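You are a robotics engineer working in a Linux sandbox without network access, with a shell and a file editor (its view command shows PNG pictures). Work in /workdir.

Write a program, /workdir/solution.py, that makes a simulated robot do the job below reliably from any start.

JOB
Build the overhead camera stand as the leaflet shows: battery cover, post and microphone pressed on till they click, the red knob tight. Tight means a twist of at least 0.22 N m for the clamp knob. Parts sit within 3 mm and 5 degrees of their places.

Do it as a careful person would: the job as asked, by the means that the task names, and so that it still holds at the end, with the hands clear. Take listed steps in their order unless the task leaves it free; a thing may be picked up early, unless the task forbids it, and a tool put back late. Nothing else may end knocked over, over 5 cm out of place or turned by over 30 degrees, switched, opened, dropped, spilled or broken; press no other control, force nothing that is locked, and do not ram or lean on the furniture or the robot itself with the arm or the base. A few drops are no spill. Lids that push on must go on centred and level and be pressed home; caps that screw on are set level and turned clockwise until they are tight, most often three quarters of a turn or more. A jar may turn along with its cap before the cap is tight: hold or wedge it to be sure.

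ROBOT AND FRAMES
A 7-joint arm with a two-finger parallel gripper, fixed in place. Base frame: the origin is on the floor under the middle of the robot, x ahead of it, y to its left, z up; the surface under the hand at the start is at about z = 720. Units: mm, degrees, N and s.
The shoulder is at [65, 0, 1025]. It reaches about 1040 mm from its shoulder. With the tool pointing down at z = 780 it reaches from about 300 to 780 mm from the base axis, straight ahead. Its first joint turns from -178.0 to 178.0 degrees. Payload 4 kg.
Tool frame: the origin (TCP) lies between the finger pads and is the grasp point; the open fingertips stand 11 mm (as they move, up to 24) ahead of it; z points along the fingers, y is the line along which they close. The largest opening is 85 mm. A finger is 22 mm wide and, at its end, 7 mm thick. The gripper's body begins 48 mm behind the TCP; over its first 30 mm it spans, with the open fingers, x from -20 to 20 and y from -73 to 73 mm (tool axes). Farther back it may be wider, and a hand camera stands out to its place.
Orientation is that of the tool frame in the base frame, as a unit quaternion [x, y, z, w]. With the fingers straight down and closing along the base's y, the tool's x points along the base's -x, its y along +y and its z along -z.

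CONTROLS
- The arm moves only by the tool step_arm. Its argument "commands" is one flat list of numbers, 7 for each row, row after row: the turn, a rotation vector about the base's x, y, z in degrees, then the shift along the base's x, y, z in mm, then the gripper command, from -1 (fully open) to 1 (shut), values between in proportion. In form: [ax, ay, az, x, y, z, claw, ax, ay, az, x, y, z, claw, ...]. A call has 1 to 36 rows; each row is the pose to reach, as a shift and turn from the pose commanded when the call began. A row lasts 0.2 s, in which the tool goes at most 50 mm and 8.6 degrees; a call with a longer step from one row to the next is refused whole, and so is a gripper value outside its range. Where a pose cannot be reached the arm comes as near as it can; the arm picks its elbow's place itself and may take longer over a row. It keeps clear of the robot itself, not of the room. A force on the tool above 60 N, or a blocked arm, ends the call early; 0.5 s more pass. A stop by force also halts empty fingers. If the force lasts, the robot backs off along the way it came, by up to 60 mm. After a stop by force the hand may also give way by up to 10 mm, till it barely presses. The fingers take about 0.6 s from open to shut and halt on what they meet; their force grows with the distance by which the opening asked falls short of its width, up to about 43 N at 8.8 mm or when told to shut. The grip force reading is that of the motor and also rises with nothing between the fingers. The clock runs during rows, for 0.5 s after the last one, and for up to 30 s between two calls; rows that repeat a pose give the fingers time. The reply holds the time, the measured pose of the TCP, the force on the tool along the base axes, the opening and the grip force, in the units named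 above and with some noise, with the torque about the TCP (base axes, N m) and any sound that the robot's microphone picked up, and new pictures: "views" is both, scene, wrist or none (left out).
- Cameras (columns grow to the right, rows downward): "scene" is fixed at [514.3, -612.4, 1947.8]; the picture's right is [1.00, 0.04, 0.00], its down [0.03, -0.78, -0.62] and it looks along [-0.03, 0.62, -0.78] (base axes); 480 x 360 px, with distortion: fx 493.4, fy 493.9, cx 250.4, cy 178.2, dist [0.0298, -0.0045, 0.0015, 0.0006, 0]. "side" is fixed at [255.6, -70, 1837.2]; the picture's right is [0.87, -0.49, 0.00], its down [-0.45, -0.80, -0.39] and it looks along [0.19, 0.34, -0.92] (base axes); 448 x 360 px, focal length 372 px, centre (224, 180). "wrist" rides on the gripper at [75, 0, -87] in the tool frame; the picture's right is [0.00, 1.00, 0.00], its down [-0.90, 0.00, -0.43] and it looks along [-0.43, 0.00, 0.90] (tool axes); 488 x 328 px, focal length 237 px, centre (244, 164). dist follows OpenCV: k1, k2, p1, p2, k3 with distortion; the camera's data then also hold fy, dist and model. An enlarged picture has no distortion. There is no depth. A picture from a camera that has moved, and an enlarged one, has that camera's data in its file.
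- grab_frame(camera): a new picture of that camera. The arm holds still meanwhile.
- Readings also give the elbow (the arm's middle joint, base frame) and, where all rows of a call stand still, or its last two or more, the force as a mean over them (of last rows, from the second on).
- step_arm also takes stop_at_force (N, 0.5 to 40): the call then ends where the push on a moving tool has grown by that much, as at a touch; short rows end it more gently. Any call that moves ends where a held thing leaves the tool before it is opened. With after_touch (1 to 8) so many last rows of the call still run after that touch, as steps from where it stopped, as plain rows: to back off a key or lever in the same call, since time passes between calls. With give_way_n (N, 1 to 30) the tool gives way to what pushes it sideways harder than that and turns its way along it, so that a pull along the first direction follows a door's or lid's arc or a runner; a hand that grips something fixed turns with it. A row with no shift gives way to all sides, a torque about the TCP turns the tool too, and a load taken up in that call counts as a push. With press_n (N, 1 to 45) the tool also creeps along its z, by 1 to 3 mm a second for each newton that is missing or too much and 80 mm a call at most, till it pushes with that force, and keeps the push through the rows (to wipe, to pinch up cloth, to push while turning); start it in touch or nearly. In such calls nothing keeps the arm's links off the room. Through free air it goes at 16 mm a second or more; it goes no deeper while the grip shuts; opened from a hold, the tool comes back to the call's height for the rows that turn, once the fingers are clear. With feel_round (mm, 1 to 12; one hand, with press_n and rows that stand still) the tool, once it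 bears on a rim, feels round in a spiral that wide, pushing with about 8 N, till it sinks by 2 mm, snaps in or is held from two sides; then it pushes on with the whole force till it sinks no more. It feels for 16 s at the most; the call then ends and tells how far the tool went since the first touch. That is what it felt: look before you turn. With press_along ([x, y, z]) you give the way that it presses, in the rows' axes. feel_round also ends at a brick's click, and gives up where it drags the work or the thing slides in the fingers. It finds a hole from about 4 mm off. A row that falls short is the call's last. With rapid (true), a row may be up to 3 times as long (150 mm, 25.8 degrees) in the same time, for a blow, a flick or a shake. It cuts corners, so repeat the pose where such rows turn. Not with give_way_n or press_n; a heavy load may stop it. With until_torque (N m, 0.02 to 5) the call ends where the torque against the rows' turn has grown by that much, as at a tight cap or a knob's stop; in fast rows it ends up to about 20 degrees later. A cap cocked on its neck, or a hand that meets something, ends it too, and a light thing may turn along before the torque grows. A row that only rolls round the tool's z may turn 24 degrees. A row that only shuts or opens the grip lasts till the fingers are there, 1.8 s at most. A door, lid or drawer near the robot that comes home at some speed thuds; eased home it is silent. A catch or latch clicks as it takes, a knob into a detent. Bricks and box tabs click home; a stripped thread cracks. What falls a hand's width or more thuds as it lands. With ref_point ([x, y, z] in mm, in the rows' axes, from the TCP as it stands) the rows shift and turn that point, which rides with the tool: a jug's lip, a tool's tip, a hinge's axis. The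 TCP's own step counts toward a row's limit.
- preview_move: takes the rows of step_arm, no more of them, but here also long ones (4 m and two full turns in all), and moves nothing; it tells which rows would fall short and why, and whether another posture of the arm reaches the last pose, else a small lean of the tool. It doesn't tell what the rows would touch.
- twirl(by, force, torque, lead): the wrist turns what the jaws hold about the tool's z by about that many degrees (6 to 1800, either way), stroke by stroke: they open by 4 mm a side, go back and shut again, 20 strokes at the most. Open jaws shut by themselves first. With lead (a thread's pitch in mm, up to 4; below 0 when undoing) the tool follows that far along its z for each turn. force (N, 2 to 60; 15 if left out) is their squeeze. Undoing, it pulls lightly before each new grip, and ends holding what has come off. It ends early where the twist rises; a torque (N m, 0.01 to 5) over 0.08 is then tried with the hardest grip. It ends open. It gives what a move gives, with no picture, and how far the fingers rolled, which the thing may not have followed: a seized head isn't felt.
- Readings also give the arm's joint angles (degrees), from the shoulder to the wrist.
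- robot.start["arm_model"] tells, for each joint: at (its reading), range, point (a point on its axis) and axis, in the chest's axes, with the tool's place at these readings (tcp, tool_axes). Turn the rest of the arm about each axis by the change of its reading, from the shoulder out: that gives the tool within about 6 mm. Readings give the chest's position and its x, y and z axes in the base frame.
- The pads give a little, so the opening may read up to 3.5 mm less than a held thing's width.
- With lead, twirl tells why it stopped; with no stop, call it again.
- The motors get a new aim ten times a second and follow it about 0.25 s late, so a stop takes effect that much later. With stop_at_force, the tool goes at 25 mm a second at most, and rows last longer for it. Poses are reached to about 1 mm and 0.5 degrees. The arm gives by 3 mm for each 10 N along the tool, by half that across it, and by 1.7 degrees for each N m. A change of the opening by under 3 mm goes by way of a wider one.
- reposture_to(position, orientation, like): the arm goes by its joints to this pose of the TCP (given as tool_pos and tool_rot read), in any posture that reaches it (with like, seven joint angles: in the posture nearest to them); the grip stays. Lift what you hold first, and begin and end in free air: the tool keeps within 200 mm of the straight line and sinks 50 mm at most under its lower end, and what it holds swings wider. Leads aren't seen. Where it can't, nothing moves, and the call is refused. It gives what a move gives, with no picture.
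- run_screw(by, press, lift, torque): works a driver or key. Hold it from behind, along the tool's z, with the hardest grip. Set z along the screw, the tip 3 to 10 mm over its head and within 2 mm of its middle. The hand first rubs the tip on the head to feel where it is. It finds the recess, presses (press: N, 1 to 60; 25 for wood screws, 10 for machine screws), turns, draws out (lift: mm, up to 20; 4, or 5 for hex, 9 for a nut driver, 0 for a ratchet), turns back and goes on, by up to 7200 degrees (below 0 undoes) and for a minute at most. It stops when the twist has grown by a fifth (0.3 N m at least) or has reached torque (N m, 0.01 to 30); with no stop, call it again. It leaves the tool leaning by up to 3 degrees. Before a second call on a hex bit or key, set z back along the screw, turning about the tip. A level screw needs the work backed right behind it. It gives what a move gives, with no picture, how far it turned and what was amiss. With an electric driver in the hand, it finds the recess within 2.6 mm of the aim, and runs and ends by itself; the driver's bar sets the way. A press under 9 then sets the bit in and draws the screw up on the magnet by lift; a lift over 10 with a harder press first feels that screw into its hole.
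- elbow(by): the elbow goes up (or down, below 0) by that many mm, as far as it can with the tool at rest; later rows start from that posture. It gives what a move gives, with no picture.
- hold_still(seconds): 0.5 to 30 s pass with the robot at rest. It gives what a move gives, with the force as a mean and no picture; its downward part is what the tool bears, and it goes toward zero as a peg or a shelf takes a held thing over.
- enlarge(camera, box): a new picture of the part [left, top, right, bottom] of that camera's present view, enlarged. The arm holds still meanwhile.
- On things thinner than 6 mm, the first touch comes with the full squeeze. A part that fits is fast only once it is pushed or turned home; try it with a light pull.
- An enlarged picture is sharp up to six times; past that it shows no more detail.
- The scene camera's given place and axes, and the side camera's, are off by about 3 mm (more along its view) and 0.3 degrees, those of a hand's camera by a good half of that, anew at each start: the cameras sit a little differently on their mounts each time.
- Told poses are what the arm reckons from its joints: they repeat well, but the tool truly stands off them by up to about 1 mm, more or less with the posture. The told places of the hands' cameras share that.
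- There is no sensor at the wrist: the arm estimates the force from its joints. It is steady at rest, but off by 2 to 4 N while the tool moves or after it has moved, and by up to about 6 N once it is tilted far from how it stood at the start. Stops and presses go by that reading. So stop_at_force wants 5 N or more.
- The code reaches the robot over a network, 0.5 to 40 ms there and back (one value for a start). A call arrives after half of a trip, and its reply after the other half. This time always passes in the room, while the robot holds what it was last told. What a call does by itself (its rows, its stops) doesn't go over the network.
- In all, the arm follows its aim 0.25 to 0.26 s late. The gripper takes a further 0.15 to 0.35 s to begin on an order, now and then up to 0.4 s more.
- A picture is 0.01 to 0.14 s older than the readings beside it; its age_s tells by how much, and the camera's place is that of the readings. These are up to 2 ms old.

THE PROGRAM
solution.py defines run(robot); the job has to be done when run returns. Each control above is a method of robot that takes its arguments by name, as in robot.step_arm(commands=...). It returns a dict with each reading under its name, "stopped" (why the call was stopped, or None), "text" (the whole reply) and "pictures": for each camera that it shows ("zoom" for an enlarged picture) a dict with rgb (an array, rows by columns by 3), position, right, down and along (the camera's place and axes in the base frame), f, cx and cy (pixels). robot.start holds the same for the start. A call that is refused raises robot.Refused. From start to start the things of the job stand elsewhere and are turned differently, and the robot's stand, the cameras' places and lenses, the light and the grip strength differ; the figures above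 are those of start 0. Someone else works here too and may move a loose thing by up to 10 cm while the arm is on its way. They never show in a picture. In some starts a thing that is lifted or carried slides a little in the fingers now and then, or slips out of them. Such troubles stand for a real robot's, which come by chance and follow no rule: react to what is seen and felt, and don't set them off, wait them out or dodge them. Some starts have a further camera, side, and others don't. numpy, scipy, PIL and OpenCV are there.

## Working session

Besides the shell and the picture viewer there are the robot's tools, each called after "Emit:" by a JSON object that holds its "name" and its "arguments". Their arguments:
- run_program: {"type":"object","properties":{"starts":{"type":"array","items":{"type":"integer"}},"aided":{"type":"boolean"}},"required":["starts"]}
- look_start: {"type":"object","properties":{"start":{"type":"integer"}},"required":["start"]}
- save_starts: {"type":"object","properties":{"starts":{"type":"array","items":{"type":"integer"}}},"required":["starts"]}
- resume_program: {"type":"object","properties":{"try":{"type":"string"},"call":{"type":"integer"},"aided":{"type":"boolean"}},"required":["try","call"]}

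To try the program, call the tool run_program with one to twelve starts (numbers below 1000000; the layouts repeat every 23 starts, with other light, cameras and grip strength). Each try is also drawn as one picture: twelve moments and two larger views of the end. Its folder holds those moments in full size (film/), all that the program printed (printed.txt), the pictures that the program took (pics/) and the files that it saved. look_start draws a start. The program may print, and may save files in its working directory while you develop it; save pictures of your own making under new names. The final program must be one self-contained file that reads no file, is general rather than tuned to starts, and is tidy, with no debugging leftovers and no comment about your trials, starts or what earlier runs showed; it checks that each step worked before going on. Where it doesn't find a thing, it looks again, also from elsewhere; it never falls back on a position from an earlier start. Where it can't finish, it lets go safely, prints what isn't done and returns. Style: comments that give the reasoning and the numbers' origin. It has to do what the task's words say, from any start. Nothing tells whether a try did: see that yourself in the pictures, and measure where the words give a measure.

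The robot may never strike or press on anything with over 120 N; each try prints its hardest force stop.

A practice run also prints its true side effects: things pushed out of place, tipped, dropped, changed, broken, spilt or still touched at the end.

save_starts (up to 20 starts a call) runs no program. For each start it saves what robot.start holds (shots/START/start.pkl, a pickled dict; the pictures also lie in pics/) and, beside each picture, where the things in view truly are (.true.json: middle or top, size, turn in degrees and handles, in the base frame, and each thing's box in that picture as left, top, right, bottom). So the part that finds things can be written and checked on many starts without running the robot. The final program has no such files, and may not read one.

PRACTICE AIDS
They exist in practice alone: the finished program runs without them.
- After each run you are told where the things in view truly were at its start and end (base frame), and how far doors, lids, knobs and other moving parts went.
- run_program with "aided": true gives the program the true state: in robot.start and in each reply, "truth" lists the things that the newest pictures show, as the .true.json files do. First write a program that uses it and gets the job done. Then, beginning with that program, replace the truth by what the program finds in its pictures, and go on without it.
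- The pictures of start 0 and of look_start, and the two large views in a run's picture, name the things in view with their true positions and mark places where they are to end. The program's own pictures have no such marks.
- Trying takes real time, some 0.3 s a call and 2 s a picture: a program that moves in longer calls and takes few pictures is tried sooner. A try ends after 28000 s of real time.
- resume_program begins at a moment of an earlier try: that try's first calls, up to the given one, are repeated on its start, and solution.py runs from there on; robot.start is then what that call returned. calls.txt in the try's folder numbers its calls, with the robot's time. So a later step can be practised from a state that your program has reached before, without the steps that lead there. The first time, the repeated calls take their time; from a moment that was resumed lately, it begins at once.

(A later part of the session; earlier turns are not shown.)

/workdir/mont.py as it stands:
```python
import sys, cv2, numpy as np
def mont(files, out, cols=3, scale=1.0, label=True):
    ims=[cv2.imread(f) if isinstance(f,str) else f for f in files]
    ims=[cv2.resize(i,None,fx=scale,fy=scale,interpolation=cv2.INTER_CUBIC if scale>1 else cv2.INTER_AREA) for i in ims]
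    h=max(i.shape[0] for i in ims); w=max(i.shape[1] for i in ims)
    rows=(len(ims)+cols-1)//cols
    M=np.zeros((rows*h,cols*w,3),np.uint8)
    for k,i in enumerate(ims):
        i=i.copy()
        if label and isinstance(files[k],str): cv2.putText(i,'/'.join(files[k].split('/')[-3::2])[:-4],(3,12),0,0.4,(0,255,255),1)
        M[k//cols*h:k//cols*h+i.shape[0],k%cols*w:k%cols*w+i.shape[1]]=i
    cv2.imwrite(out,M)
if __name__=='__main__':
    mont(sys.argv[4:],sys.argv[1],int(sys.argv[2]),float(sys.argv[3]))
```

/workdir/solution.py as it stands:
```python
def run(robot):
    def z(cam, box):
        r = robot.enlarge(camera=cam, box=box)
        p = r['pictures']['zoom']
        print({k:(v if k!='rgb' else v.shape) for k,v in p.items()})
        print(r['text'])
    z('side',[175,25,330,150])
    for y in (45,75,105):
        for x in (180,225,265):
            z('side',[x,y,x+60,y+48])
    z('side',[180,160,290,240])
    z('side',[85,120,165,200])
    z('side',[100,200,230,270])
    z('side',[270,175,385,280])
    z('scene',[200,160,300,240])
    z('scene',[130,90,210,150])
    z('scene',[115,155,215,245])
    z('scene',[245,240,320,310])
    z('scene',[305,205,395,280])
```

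View /workdir/tmp/a.png

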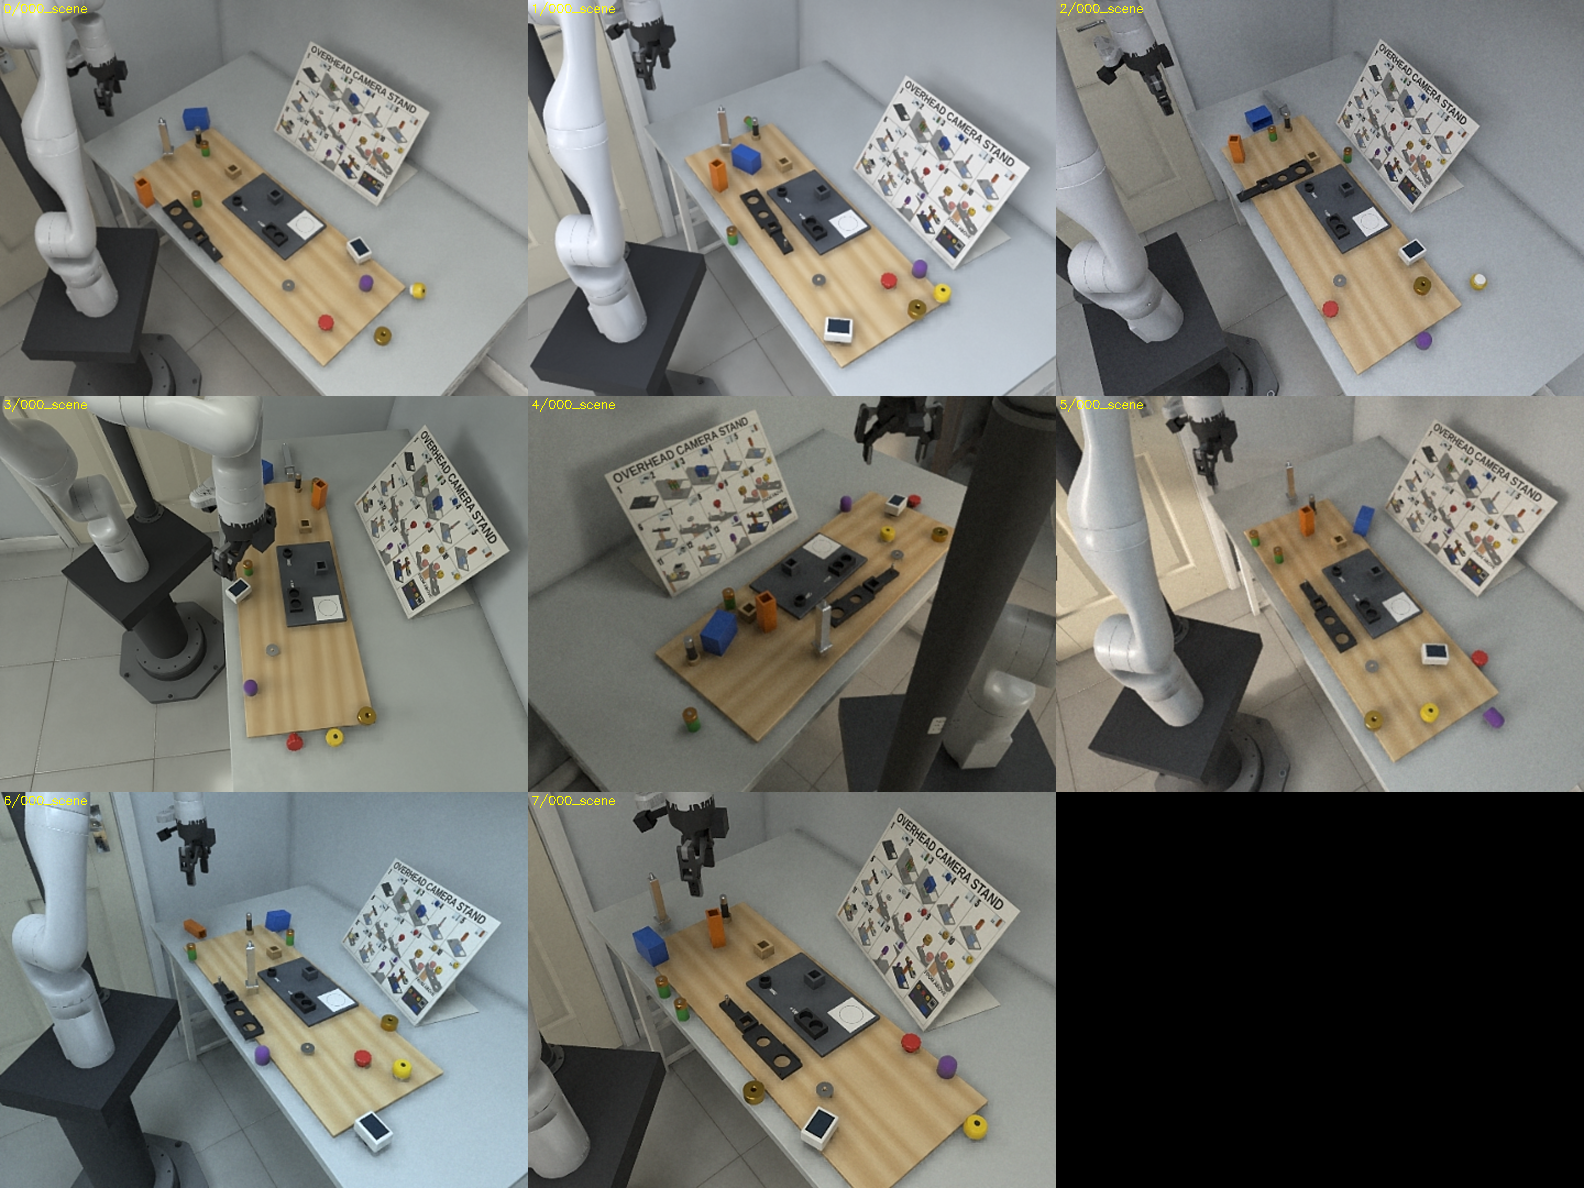

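View /workdir/tmp/b.png

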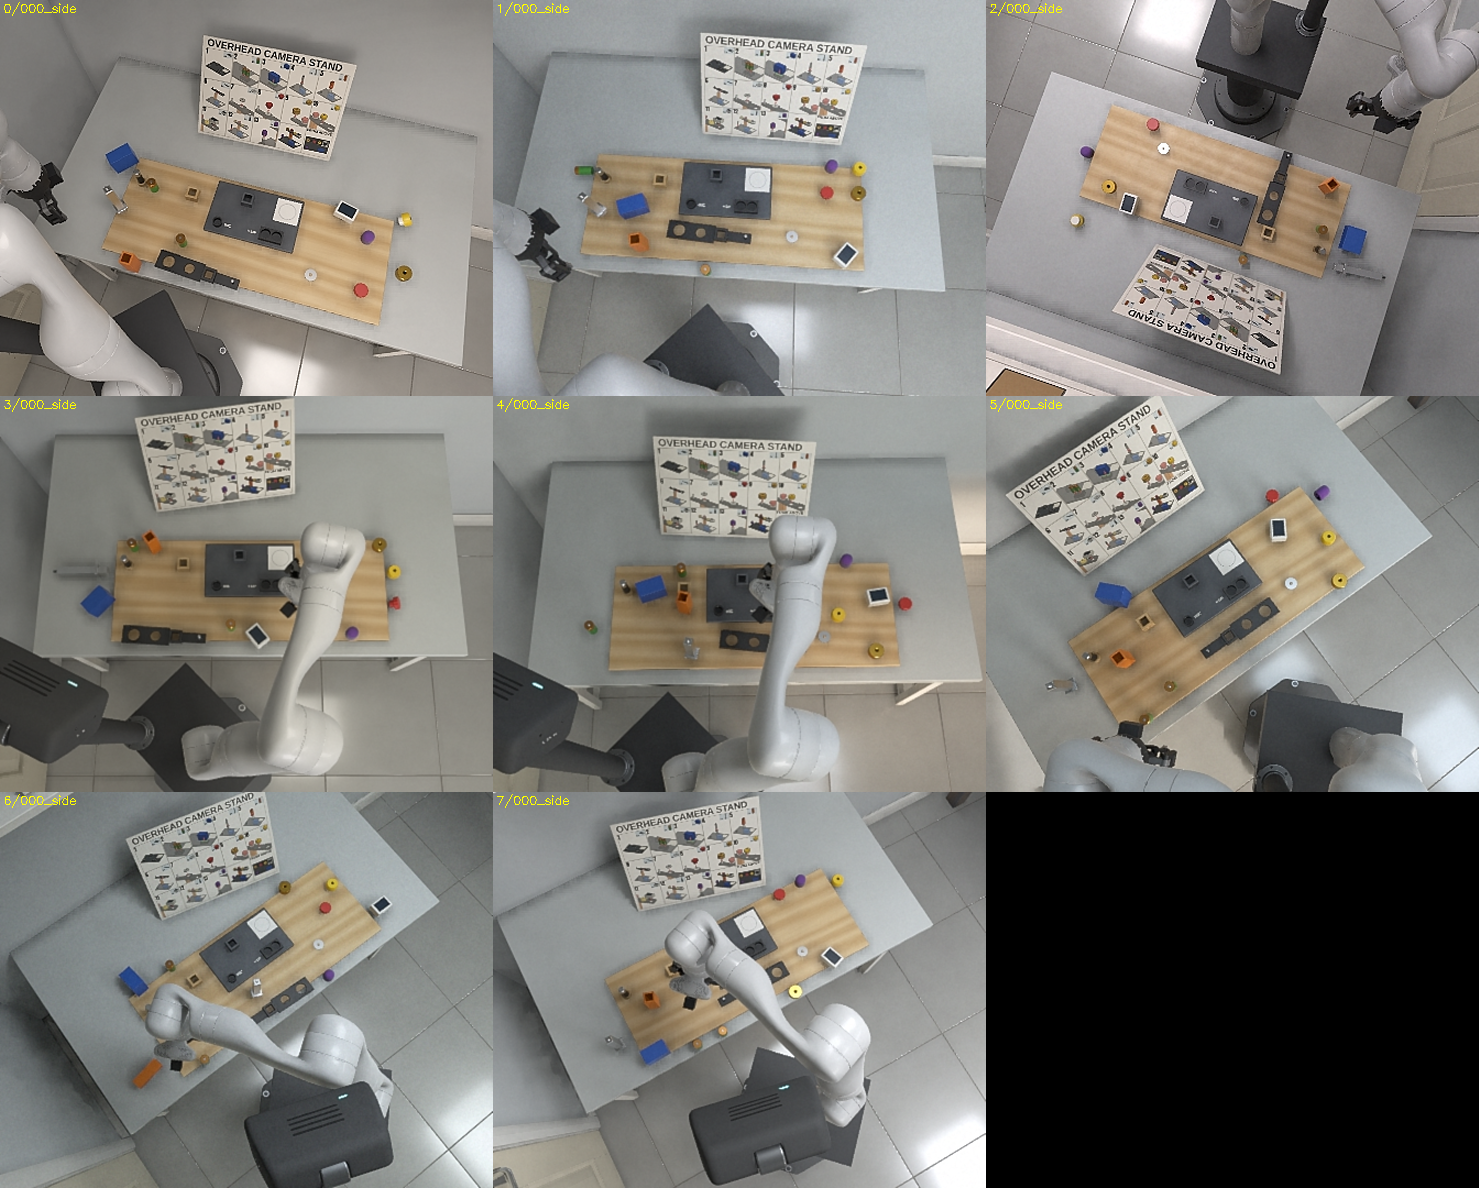

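```bash
cd /workdir
cat > probe_lib.py <<'E'
import numpy as np, pickle, time
from scipy.spatial.transform import Rotation as Rot
def down(yaw, pitch=0):
    # tool x points to azimuth yaw
    c,s=np.cos(np.radians(yaw)),np.sin(np.radians(yaw))
    R=np.array([[c,s,0],[s,-c,0],[0,0,-1.]])
    return R@Rot.from_euler('y',pitch,degrees=True).as_matrix()
class A:
    def __init__(s,robot):
        s.r=robot; s.last=robot.start; s.claw=-1; s.shots=[]
    @property
    def p(s): return np.array(s.last['tool_pos'])
    @property
    def R(s): return Rot.from_quat(s.last['tool_rot']).as_matrix()
    def go(s,p,R=None,v=40,**kw):
        R=s.R if R is None else R
        rv=Rot.from_matrix(R@s.R.T).as_rotvec(degrees=True); d=np.array(p)-s.p
        n=int(max(1,np.ceil(np.linalg.norm(d)/v),np.ceil(np.linalg.norm(rv)/8)))
        rows=[[*(rv*k/n),*(d*k/n),s.claw] for k in range(1,n+1)]
        t=time.time()
        s.last=s.r.step_arm(commands=[float(x) for r in rows for x in r],**kw)
        print('go',np.round(p,1),'err',np.round(s.p-p,1),np.round(Rot.from_matrix(s.R@R.T).as_rotvec(degrees=True),2),s.last['joint angles'],s.last['wrist_force'],s.last['stopped'],s.last['t'],round(time.time()-t,1))
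    def shot(s,cam='wrist',at=None,size=None,tag=''):
        t=time.time()
        if at is None:
            r=s.r.grab_frame(camera=cam); pic=r['pictures'][cam]
        else:
            c=s.r.start['pictures'][cam]
            if cam=='wrist':
                pos=s.p+s.R@[75,0,-87.5]; M=np.array([[0,1,0],[-.9034,0,-.429],[-.429,0,.9034]])@s.R.T
            else: pos=c['position']; M=np.array([c['right'],c['down'],c['along']])
            q=M@(np.array(at)-pos); u=c['cx']+c['f']*q[0]/q[2]; v=c['cy']+c['f']*q[1]/q[2]
            H,W=c['rgb'].shape[:2]
            h=min(max(size*c['f']/q[2],H/6),H)/2; w=h*W/H
            u=np.clip(u,w,W-w); v=np.clip(v,h,H-h)
            r=s.r.enlarge(camera=cam,box=[float(u-w),float(v-h),float(u+w),float(v+h)]); pic=r['pictures']['zoom']
        s.shots.append(dict(pic,tag=tag,cam=cam,tool_pos=s.p,tool_R=s.R,q=s.last['joint angles'],width=s.last['width'],truth=r.get('truth')))
        print('shot',len(s.shots),tag,round(time.time()-t,1))
        return r
    def save(s): pickle.dump(s.shots,open('shots.pkl','wb'))
E
cat probe_lib.py > solution.py; cat >> solution.py <<'E'
def run(robot):
    a=A(robot)
    a.go([150,420,1050],down(100))
    print(a.last['text'])
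    base=np.array([441,385,740.])
    u=np.array([1,-1,0])/2**.5; v=np.array([1,1,0])/2**.5
    bc=np.array([402,346,0])
    for k in (-300,0,300):
        a.go(bc+k*u+v*0+[0,0,1100],down(45))
        r=a.shot(tag='survey')
    print(r['text'], r.keys())
    for yaw in (-45,45,135,190):
        a.go(base+[0,0,170],down(yaw))
        a.shot(tag='base')
        a.shot('scene',a.p+[0,0,70],260,tag='hand')
        a.shot('side',a.p+[0,0,70],260,tag='hand')
    r=robot.preview_move(commands=[0,0,120,0,0,0,-1]); print(r)
    r=robot.preview_move(commands=[0,0,0,100,100,0,-1, 0,0,0,300,300,0,-1]); print(r)
    r=robot.preview_move(commands=[0,0,0,10,10,0,-1]); print(r)
    for c in (-.5,0,.5,1):
        a.claw=c; a.go(a.p); print(a.last['width'],a.last['finger_force']); a.shot(tag='claw')
    a.save()
E
```

```text
(no output)
```

Emit:
{"name": "run_program", "arguments": {"starts": [7], "aided": true}}

```text
start 7: the program ran to its end; ended at 25 s after 34 calls; force stops 0; side effects: none; picture: runs/003_start7/film.png
truly, at the start (base frame, mm): green battery middle [177.0, 327.0, 745.0], turned -98.0 degrees; green battery middle [120.0, 387.0, 745.0], turned 116.0 degrees; spacer sleeve middle [203.0, 554.0, 778.0], turned 116.0 degrees; camera boom middle [341.0, 280.0, 751.0], turned -45.0 degrees; wide washer middle [487.0, 162.0, 741.0], turned -45.0 degrees; brass counterweight middle [358.0, 150.0, 731.0], turned -149.0 degrees; spot lamp middle [750.0, 114.0, 736.0], turned 60.0 degrees; small camera middle [485.0, 72.0, 754.0], turned 64.0 degrees; foam windscreen middle [711.0, 228.0, 752.0], turned 27.0 degrees; battery cover middle [62.0, 497.0, 760.0], turned 137.0 degrees; stand post middle [53.0, 610.0, 801.0], turned -136.0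 degrees; clamp knob middle [646.0, 280.0, 745.0], turned -19.0 degrees; pencil microphone middle [204.0, 643.0, 769.0], turned -45.0 degrees; camera parts board middle [402.0, 346.0, 740.0], turned -45.0 degrees; camera stand base middle [441.0, 385.0, 752.0], turned -45.0 degrees
truly, at the end (base frame, mm): green battery middle [177.0, 327.0, 745.0], turned -98.0 degrees; green battery middle [120.0, 387.0, 745.0], turned 116.0 degrees; spacer sleeve middle [203.0, 554.0, 778.0], turned 116.0 degrees; camera boom middle [341.0, 280.0, 751.0], turned -45.0 degrees; wide washer middle [487.0, 162.0, 741.0], turned -45.0 degrees; brass counterweight middle [358.0, 150.0, 731.0], turned -149.0 degrees; spot lamp middle [750.0, 114.0, 736.0], turned 60.0 degrees; small camera middle [485.0, 72.0, 754.0], turned 64.0 degrees; foam windscreen middle [711.0, 228.0, 752.0], turned 27.0 degrees; battery cover middle [62.0, 497.0, 760.0], turned 137.0 degrees; stand post middle [53.0, 610.0, 801.0], turned -136.0 degrees; clamp knob middle [646.0, 280.0, 745.0], turned -19.0 degrees; pencil microphone middle [204.0, 643.0, 769.0], turned -45.0 degrees; camera stand base middle [441.0, 385.0, 752.0], turned -45.0 degrees; camera parts board middle [402.0, 346.0, 740.0], turned -45.0 degrees; camera stand leaflet middle [660.0, 562.0, 853.0], turned -61.0 degrees
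 boom', 'centre': [341.0, 280.0, 751.0], 'size': [234.0, 50.0, 38.0], 'yaw': -45.0, 'tilt': 0, 'foot_top_z': [732.0, 770.0]}, {'name': 'wide washer', 'centre': [487.0, 162.0, 741.0], 'size': [32.0, 32.0, 3.0], 'yaw': -45.0, 'tilt': 0, 'foot_top_z': [740.0, 743.0]}, {'name': 'brass counterweight', 'centre': [358.0, 150.0, 731.0], 'size': [40.0, 40.0, 22.0], 'yaw': -149.0, 'tilt': 0, 'foot_top_z': [720.0, 742.0]}, {'name': 'spot lamp', 'centre': [750.0, 114.0, 736.0], 'size': [38.0, 38.0, 32.0], 'yaw': 60.0, 'tilt': 0, 'foot_top_z': [720.0, 752.0]}, {'name': 'small camera', 'centre': [485.0, 72.0, 754.0], 'size': [58.0, 42.0, 44.0], 'yaw': 64.0, 'tilt': 0, 'foot_top_z': [732.0, 776.0]}, {'name': 'foam windscreen', 'centre': [711.0, 228.0, 752.0], 'size': [34.0, 34.0, 40.0], 'yaw': 27.0, 'tilt': 0, 'foot_top_z': [732.0, 772.0]}, {'name': 'battery cover', 'centre': [62.0, 497.0, 760.0], 'size': [73.0, 42.0, 56.0], 'yaw': 137.0, 'tilt': 0, 'foot_top_z': [732.0, 788.0]}, {'name': 'stand post', 'centre': [53.0, 610.0, 801.0], 'size': [32.0, 32.0, 163.0], 'yaw': -136.0, 'tilt': 0, 'foot_top_z': [720.0, 883.0]}, {'name': 'clamp knob', 'centre': [646.0, 280.0, 745.0], 'size': [38.0, 38.0, 26.0], 'yaw': -19.0, 'tilt': 0, 'foot_top_z': [732.0, 758.0]}, {'name': 'pencil microphone', 'centre': [204.0, 643.0, 769.0], 'size': [18.0, 18.0, 75.0], 'yaw': -45.0, 'tilt': 0, 'foot_top_z': [732.0, 807.0]}, {'name': 'camera stand base', 'centre': [441.0, 385.0, 752.0], 'size': [260.0, 160.0, 40.0], 'yaw': -45.0, 'tilt': 0, 'foot_top_z': [732.0, 772.0]}, {'name': 'camera parts board', 'centre': [402.0, 346.0, 740.0], 'size': [780.0, 300.0, 40.0], 'yaw': -45.0, 'tilt': 0, 'foot_top_z': [720.0, 760.0]}, {'name': 'camera stand leaflet', 'centre': [660.0, 562.0, 853.0], 'size': [420.0, 193.0, 265.0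], 'yaw': -61.0, 'tilt': 0, 'foot_top_z': [720.0, 985.0]}], 'pictures': {}}
go [441.1 385.1 909.8] err [ 0.2 -0.2 -0.4] [-0.   -0.   -0.11] [36.7, 39.3, -15.3, 77.3, 10.8, 65.0, 136.8] [-0.6, -0.9, 0.3] None 21.8 0.9
64.0 0.1
shot 16 claw 0.7
go [441.3 384.9 909.4] err [0. 0. 0.] [0. 0. 0.] [36.7, 39.3, -15.3, 77.3, 10.8, 65.0, 136.8] [-0.6, -0.8, 0.4] None 23.0 0.9
41.9 0.0
shot 17 claw 0.7
go [441.3 384.9 909.4] err [0. 0. 0.] [0. 0. 0.] [36.7, 39.3, -15.3, 77.3, 10.8, 65.0, 136.8] [-0.4, -0.6, 0.4] None 24.1 0.9
21.1 0.1
shot 18 claw 1.0
go [441.3 384.9 909.4] err [0. 0. 0.] [0. 0. 0.] [36.7, 39.3, -15.3, 77.3, 10.8, 65.0, 136.8] [-0.3, -0.5, 0.2] None 25.3 1.0
0.0 31.3
shot 19 claw 0.6
```

```bash
cd /workdir; ls runs runs/*7/; cat runs/*7/printed.txt | cut -c1-900
```

```text
runs:
002_start0
003_start7

runs/003_start7/:
calls.txt
film
film.png
pics
printed.txt
shots.pkl
solution.py
go [ 150  420 1050] err [ 0.2  0.1 -0.6] [-0.25  0.06 -0.18] [83.5, 17.0, 7.9, 85.6, -2.4, 77.8, 24.5] [-0.1, -0.5, -0.5] None 2.8 2.4
t: 2.8
tool_pos: [150.2, 420.1, 1049.4]
tool_rot: [0.644, 0.765, -0.002, 0.001]
wrist_force: [-0.1, -0.5, -0.5]
moment: [0.3, 0.08, 0.03]
width: 85.1
finger_force: 0.1
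joint angles: [83.5, 17.0, 7.9, 85.6, -2.4, 77.8, 24.5]
elbow: [79.0, 122.1, 1426.9]
joints allow a turn about the tool's z of: [120.0, -160.0]
chest position: [0.0, 0.0, 1025.0]
chest axes: [[1.0, 0.0, 0.0], [0.0, 1.0, 0.0], [0.0, 0.0, 1.0]]
go [ 189.9  558.1 1100. ] err [-0.2 -0.4  0.6] [ 0.03 -0.36  0.03] [83.4, 38.7, 17.7, 41.5, -10.8, 100.8, -26.4] [-0.3, -0.7, -0.7] None 4.8 1.6
shot 1 survey 1.0
go [ 402.  346. 1100.] err [-0.1 -0.1  0.1] [0.27 0.24 0.39] [57.6, 24.5, 21.6, 66.4, -9.2, 90.8, 7.5] [-0.9, 1.7, 0.3] None 6.9 1.9
shot 2 survey 1.1
go [ 614.1  133.9 1100. ] err [-0.   0.3 -0.1] [ 0.02  0.26 -0.08] [22.1, 38.9, 23.9, 42.1, -15.2, 101.3, 38.9] [-0.1, 0.8, -1.4] None 9.1 1.8
shot 3 survey 0.8
taken dict_keys(['stopped', 'text', 'taken', 'truth', 'pictures'])
go [441. 385. 910.] err [ 0.1 -0.2  0.2] [-0.47  0.07 -0.39] [68.4, 42.9, 42.9, 78.5, -29.0, 70.3, -68.7] [0.1, -1.3, -0.1] None 12.1 2.3
shot 4 base 1.0
shot 5 hand 0.6
shot 6 hand 0.5
go [441. 385. 910.] err [ 0.   0.5 -0.1] [-0.11 -0.04  0.28] [56.4, 38.6, 19.6, 78.4, -13.2, 65.3, 10.1] [-0.3, -0.8, 0.2] None 15.3 2.4
shot 7 base 0.7
shot 8 hand 0.5
shot 9 hand 0.5
go [441. 385. 910.] err [-0.4 -0.2 -0.1] [-0.09 -0.21 -0.03] [44.3, 37.9, -1.7, 78.1, 1.4, 63.9, 88.7] [-1.0, -0.1, -1.2] None 18.4 2.4
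shot 10 base 1.0
shot 11 hand 0.6
shot 12 hand 0.4
go [441. 385. 910.] err [ 0.1  0.1 -0.2] [-0.23 -0.02  0.21] [36.7, 39.2, -15.3, 77.3, 10.8, 65.0, 136.9] [-0.8, -0.4, -0.1] None 20.5 1.6
shot 13 base 0.9
shot 14 hand 0.5
shot 15 hand 0.5
{'stopped': None, 'text': 'would fall short: row 1 (row 1: joint 6, 7 at its end (1 is at the shoulder); short by 1.0 mm and 40.0 degrees; another posture of the arm reaches the last pose)', 'would fall short': 'row 1 (row 1: joint 6, 7 at its end (1 is at the shoulder); short by 1.0 mm and 40.0 degrees; another posture of the arm reaches the last pose)', 'truth': [{'name': 'green battery', 'centre': [177.0, 327.0, 745.0], 'size': [26.0, 26.0, 50.0], 'yaw': -98.0, 'tilt': 0, 'foot_top_z': [720.0, 770.0]}, {'name': 'green battery', 'centre': [120.0, 387.0, 745.0], 'size': [26.0, 26.0, 50.0], 'yaw': 116.0, 'tilt': 0, 'foot_top_z': [720.0, 770.0]}, {'name': 'spacer sleeve', 'centre': [203.0, 554.0, 778.0], 'size': [31.0, 31.0, 92.0], 'yaw': 116.0, 'tilt': 0, 'foot_top_z': [732.0, 824.0]}, {'name': 'camera boom', 'centre': [341.0, 280.0, 751.0], 'size': [234.0, 50.0, 38.0], 'yaw': -45.0, 'ti
{'stopped': None, 'text': 'would fall short: row 2 (row 2: joint 4 at its end (1 is at the shoulder); short by 257.0 mm and 0.0 degrees; no clear posture reaches the last pose from here)', 'would fall short': 'row 2 (row 2: joint 4 at its end (1 is at the shoulder); short by 257.0 mm and 0.0 degrees; no clear posture reaches the last pose from here)', 'truth': [{'name': 'green battery', 'centre': [177.0, 327.0, 745.0], 'size': [26.0, 26.0, 50.0], 'yaw': -98.0, 'tilt': 0, 'foot_top_z': [720.0, 770.0]}, {'name': 'green battery', 'centre': [120.0, 387.0, 745.0], 'size': [26.0, 26.0, 50.0], 'yaw': 116.0, 'tilt': 0, 'foot_top_z': [720.0, 770.0]}, {'name':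 'spacer sleeve', 'centre': [203.0, 554.0, 778.0], 'size': [31.0, 31.0, 92.0], 'yaw': 116.0, 'tilt': 0, 'foot_top_z': [732.0, 824.0]}, {'name': 'camera boom', 'centre': [341.0, 280.0, 751.0], 'size': [234.0, 50.0, 38.0], 'yaw': -45.0, 'tilt':
{'stopped': None, 'text': 'every row is in reach', 'every row is in reach': '', 'truth': [{'name': 'green battery', 'centre': [177.0, 327.0, 745.0], 'size': [26.0, 26.0, 50.0], 'yaw': -98.0, 'tilt': 0, 'foot_top_z': [720.0, 770.0]}, {'name': 'green battery', 'centre': [120.0, 387.0, 745.0], 'size': [26.0, 26.0, 50.0], 'yaw': 116.0, 'tilt': 0, 'foot_top_z': [720.0, 770.0]}, {'name': 'spacer sleeve', 'centre': [203.0, 554.0, 778.0], 'size': [31.0, 31.0, 92.0], 'yaw': 116.0, 'tilt': 0, 'foot_top_z': [732.0, 824.0]}, {'name': 'camera boom', 'centre': [341.0, 280.0, 751.0], 'size': [234.0, 50.0, 38.0], 'yaw': -45.0, 'tilt': 0, 'foot_top_z': [732.0, 770.0]}, {'name': 'wide washer', 'centre': [487.0, 162.0, 741.0], 'size': [32.0, 32.0, 3.0], 'yaw': -45.0, 'tilt': 0, 'foot_top_z': [740.0, 743.0]}, {'name': 'brass counterweight', 'centre': [358.0, 150.0, 731.0], 'size': [40.0, 40.0, 22.0], 'yaw':
go [441.1 385.1 909.8] err [ 0.2 -0.2 -0.4] [-0.   -0.   -0.11] [36.7, 39.3, -15.3, 77.3, 10.8, 65.0, 136.8] [-0.6, -0.9, 0.3] None 21.8 0.9
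64.0 0.1
shot 16 claw 0.7
go [441.3 384.9 909.4] err [0. 0. 0.] [0. 0. 0.] [36.7, 39.3, -15.3, 77.3, 10.8, 65.0, 136.8] [-0.6, -0.8, 0.4] None 23.0 0.9
41.9 0.0
shot 17 claw 0.7
go [441.3 384.9 909.4] err [0. 0. 0.] [0. 0. 0.] [36.7, 39.3, -15.3, 77.3, 10.8, 65.0, 136.8] [-0.4, -0.6, 0.4] None 24.1 0.9
21.1 0.1
shot 18 claw 1.0
go [441.3 384.9 909.4] err [0. 0. 0.] [0. 0. 0.] [36.7, 39.3, -15.3, 77.3, 10.8, 65.0, 136.8] [-0.3, -0.5, 0.2] None 25.3 1.0
0.0 31.3
shot 19 claw 0.6
```

```bash
cd /workdir; P=runs/003_start7/pics; python3 mont.py tmp/a.png 4 0.85 $(ls $P/*.png | tail -19)
```

```text
(no output)
```

View /workdir/tmp/a.png

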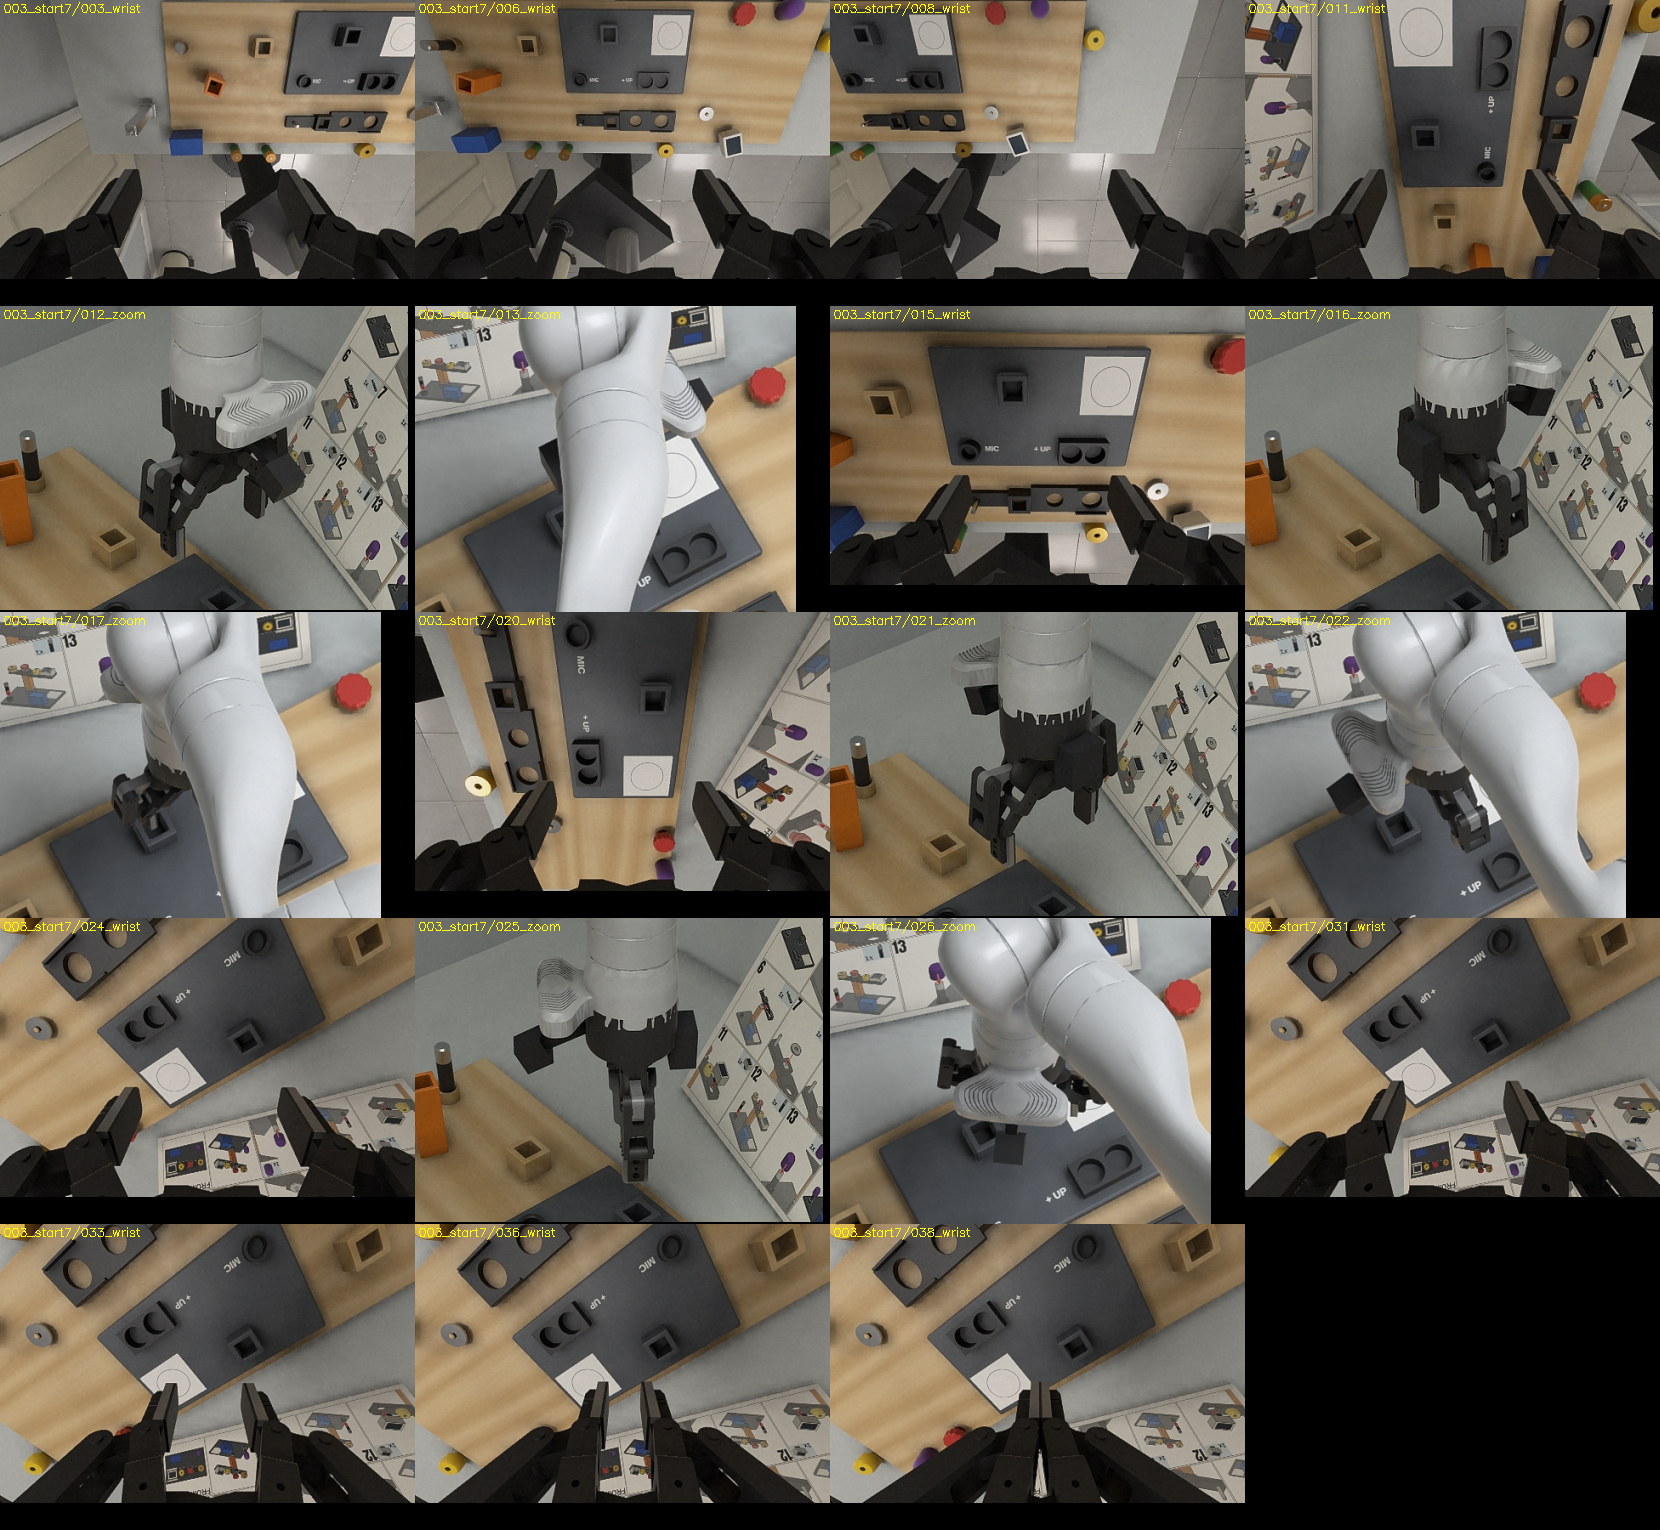

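```bash
cd /workdir; cat probe_lib.py > solution.py; cat >> solution.py <<'E'
def run(robot):
    a=A(robot)
    P={'battery':([177,327,745],0,50,26,25,45),'sleeve':([203,554,778],116,92,31,28,116),'boom':([341,280,751],-45,38,40,35,135),
       'washer':([487,162,741.5],0,3,32,7,45),'weight':([358,150,731],0,22,40,16,45),'lamp':([750,114,736],0,32,38,18,20),'camera':([485,72,754],64,44,42,22,64),
       'foam':([711,228,752],0,40,34,28,45),'cover':([62,497,760],137,56,42,28,137),'post':([53,610,801],44,163,24,40,44),'knob':([646,280,745],0,26,38,13,100),'mic':([204,643,769.5],0,75,18,25,100)}
    cam=robot.start['pictures']['scene']['position']
    show=np.array([447,60,1070.]); d=(show-cam)/np.linalg.norm(show-cam)
    z=np.array([0,0,-1.]); z=z-d*(z@d); z/=np.linalg.norm(z)
    side=np.cross(d,z)
    Ry=np.array([np.cross(-d,z),-d,z]).T      # tool y toward the camera
    Rx=np.array([d,np.cross(z,d),z]).T
    a.go([350,250,1070],down(20))
    a.go(show,Ry); a.shot('scene',show-z*90,280,'hand_y')
    a.go(show,Rx); a.shot('scene',show-z*90,280,'hand_x')
    for c in (-1,-.4,0.2,1):
        a.claw=c; a.go(a.p); a.shot('scene',show-z*30,130,'hand_x')
    a.claw=-1
    a.go(show,down(20))
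    for n,(c,yaw,h,w,dep,gy) in P.items():
        c=np.array(c,float); size=max(h,w)*1.6 if n!='boom' else 200
        R=down(gy)
        top=c[2]+h/2
        a.go([*(c-R[:,0]*45)[:2],1000],R)
        a.go([*(c-R[:,0]*45)[:2],max(top+50,915 if n=='cover' else 860)],R); a.shot('wrist',c,size,n+'_top')
        a.claw=1-2*(w+20)/85
        a.go([*c[:2],a.p[2]],R)
        g=[*c[:2],top-dep+23.5]
        a.go(g,R,v=25); a.shot(tag=n+'_open')
        a.claw=1 if n!='foam' else 1-2*31/85
        a.go(a.p); print('GRIP',n,a.last['width'],a.last['finger_force'])
        a.go([*c[:2],1070],R); print('GRIP',n,a.last['width'],a.last['finger_force']); a.shot('wrist',a.p-[0,0,20],110,n+'_held')
        a.go(show,Ry)
        mid=lambda: a.p+a.R[:,2]*(23.5-dep+h/2)
        a.shot('scene',mid(),size/1.3,n+'_profile')
        a.go(show,Rot.from_rotvec(side*0.7).as_matrix()@Ry)
        a.shot('scene',mid(),size/1.3,n+'_under')
        a.go(show,down(20))
        a.go([*c[:2],1070],R); a.go(np.array(g)+[0,0,10],R); a.go(np.array(g)+[0,0,.3],R)
        a.claw=1-2*(w+20)/85; a.go(a.p)
        a.go([*c[:2],1000],R); a.claw=-1
        a.save()
E
```

```text
(no output)
```

Emit:
{"name": "run_program", "arguments": {"starts": [7], "aided": true}}

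```text
start 7: the program ran to its end; ended at 372 s after 242 calls; force stops 0; side effects: none; picture: runs/004_start7/film.png
truly, at the start (base frame, mm): green battery middle [177.0, 327.0, 745.0], turned -98.0 degrees; green battery middle [120.0, 387.0, 745.0], turned 116.0 degrees; spacer sleeve middle [203.0, 554.0, 778.0], turned 116.0 degrees; camera boom middle [341.0, 280.0, 751.0], turned -45.0 degrees; wide washer middle [487.0, 162.0, 741.0], turned -45.0 degrees; brass counterweight middle [358.0, 150.0, 731.0], turned -149.0 degrees; spot lamp middle [750.0, 114.0, 736.0], turned 60.0 degrees; small camera middle [485.0, 72.0, 754.0], turned 64.0 degrees; foam windscreen middle [711.0, 228.0, 752.0], turned 27.0 degrees; battery cover middle [62.0, 497.0, 760.0], turned 137.0 degrees; stand post middle [53.0, 610.0, 801.0], turned -136.0 degrees; clamp knob middle [646.0, 280.0, 745.0], turned -19.0 degrees; pencil microphone middle [204.0, 643.0, 769.0], turned -45.0 degrees; camera parts board middle [402.0, 346.0, 740.0], turned -45.0 degrees; camera stand base middle [441.0, 385.0, 752.0], turned -45.0 degrees
truly, at the end (base frame, mm): green battery middle [177.0, 327.0, 745.0], turned -98.0 degrees; green battery middle [120.0, 387.0, 745.0], turned 116.0 degrees; spacer sleeve middle [203.0, 554.0, 778.0], turned 116.0 degrees; camera boom middle [341.0, 281.0, 751.0], turned -45.0 degrees; wide washer middle [487.0, 162.0, 741.0], turned -45.0 degrees; brass counterweight middle [358.0, 150.0, 731.0], turned -150.0 degrees; spot lamp middle [750.0, 115.0, 736.0], turned 60.0 degrees; small camera middle [485.0, 72.0, 754.0], turned 64.0 degrees; foam windscreen middle [712.0, 228.0, 752.0], turned 30.0 degrees;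 battery cover middle [62.0, 497.0, 760.0], turned 137.0 degrees; stand post middle [54.0, 609.0, 801.0], turned -136.0 degrees; clamp knob middle [646.0, 280.0, 745.0], turned -19.0 degrees; pencil microphone middle [204.0, 643.0, 769.0], turned -46.0 degrees; camera stand base middle [441.0, 385.0, 752.0], turned -45.0 degrees; camera parts board middle [402.0, 346.0, 740.0], turned -45.0 degrees
truly, parts that move: door lever turns from 0 (shut) to 40 (open) degrees: -0 at the start, -0 to -0 on the way, -0 at the end
.  280.  768.8] err [ 0.  -0.3 -0.2] [-0.01  0.16  0.07] [33.5, 62.6, 20.4, 56.0, -20.1, 64.6, 85.3] [0.0, -0.8, 1.3] None 336.4 1.2
go [646.  279.7 768.6] err [0. 0. 0.] [0. 0. 0.] [33.5, 62.6, 20.4, 56.0, -20.1, 64.6, 85.3] [0.1, -0.5, 0.4] None 337.5 1.3
go [ 646.  280. 1000.] err [-0.4 -0.1 -0.6] [-0.1   0.24  0.07] [30.8, 53.4, 21.3, 31.4, -17.0, 97.0, 80.3] [0.8, 0.0, 0.0] None 339.3 1.4
go [ 211.8  598.7 1000. ] err [1.1 0.6 1.3] [ 0.03 -0.32 -0.02] [83.9, 46.8, 22.8, 45.3, -16.1, 90.2, 32.1] [0.3, -0.1, -1.0] None 343.4 2.4
go [211.8 598.7 860. ] err [-0.1  0.6 -0.2] [ 0.06  0.25 -0.1 ] [85.1, 51.9, 21.6, 61.9, -18.3, 69.3, 35.2] [-0.1, -0.5, -1.0] None 345.5 1.5
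shot 62 mic_top 0.6
go [204.  643.  859.8] err [-0.7 -0.4 -0.7] [-0.38 -0.28 -0.18] [84.9, 58.3, 21.3, 47.7, -18.1, 76.7, 30.9] [-0.1, -1.5, -1.1] None 346.4 0.8
go [204.  643.  805.5] err [0.6 0.4 0.8] [ 0.25 -0.06  0.39] [84.6, 61.1, 19.8, 51.7, -18.4, 69.6, 32.3] [-0.7, 1.0, 0.2] None 347.6 1.2
shot 63 mic_open 0.6
go [204.6 643.4 806.3] err [ 0.   0.3 -0.7] [-0.09  0.07 -0.09] [84.5, 61.2, 19.8, 51.6, -18.5, 69.6, 32.2] [0.1, 0.2, -0.3] None 348.7 1.5
GRIP mic 17.6 41.8
go [ 204.  643. 1070.] err [ -0.2  -0.6 -26.1] [ 0.15  0.18 -0.18] [77.7, 62.0, 19.6, 2.8, -19.3, 115.2, 23.1] [0.4, 0.7, -0.4] None 351.1 3.5
GRIP mic 17.6 41.7
shot 64 mic_held 0.7
go [ 447.   60. 1070.] err [-0.8 -0.3 -0.8] [-0.16  0.12 -0.12] [77.4, 33.4, 61.8, 92.5, 18.4, 80.0, -14.1] [-0.6, 1.4, 0.5] None 355.5 6.5
shot 65 mic_profile 0.8
go [ 447.   60. 1070.] err [0.6 0.4 0.7] [-0.03 -0.16 -0.06] [81.8, 61.1, 64.0, 96.0, 31.2, 81.0, -25.7] [-0.9, 1.0, 0.0] None 357.1 2.2
shot 66 mic_under 0.8
go [ 447.   60. 1070.] err [ 0.  -0.3 -0.5] [ 0.19 -0.43  0.04] [50.0, 14.1, 53.5, 91.1, -11.7, 80.2, 24.7] [0.4, 0.6, -1.9] None 360.0 4.1
go [ 204.  643. 1070.] err [  6.8 -16.9  -0.9] [-0.07 -0.09 -2.13] [76.4, 60.7, -1.0, 1.4, 1.1, 118.0, 21.4] [-0.6, 1.0, -1.3] None 365.9 8.4
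go [204.  643.  815.5] err [ 0.1 -0.3 -0.4] [-0.09  0.07 -0.02] [75.4, 60.2, -4.9, 50.5, 4.4, 69.5, 20.6] [0.1, -0.8, 0.1] None 368.2 3.9
go [204.  643.  805.8] err [-0.3 -0.1  0.6] [-0.07 -0.09 -0.02] [75.5, 60.9, -4.8, 50.7, 4.5, 68.7, 20.5] [-0.3, -1.3, 0.7] None 368.9 1.4
go [203.7 642.9 806.4] err [-0.2  0.4 -0.5] [0.24 0.1  0.  ] [75.5, 60.8, -4.9, 50.9, 4.5, 68.3, 20.5] [-0.1, -0.3, 0.2] None 370.0 1.9
go [ 204.  643. 1000.] err [-0.4  0.   0.9] [ 0.16  0.01 -0.02] [76.1, 55.7, -5.4, 25.6, 4.4, 98.5, 21.5] [-0.8, -0.1, -0.2] None 371.6 1.2
```

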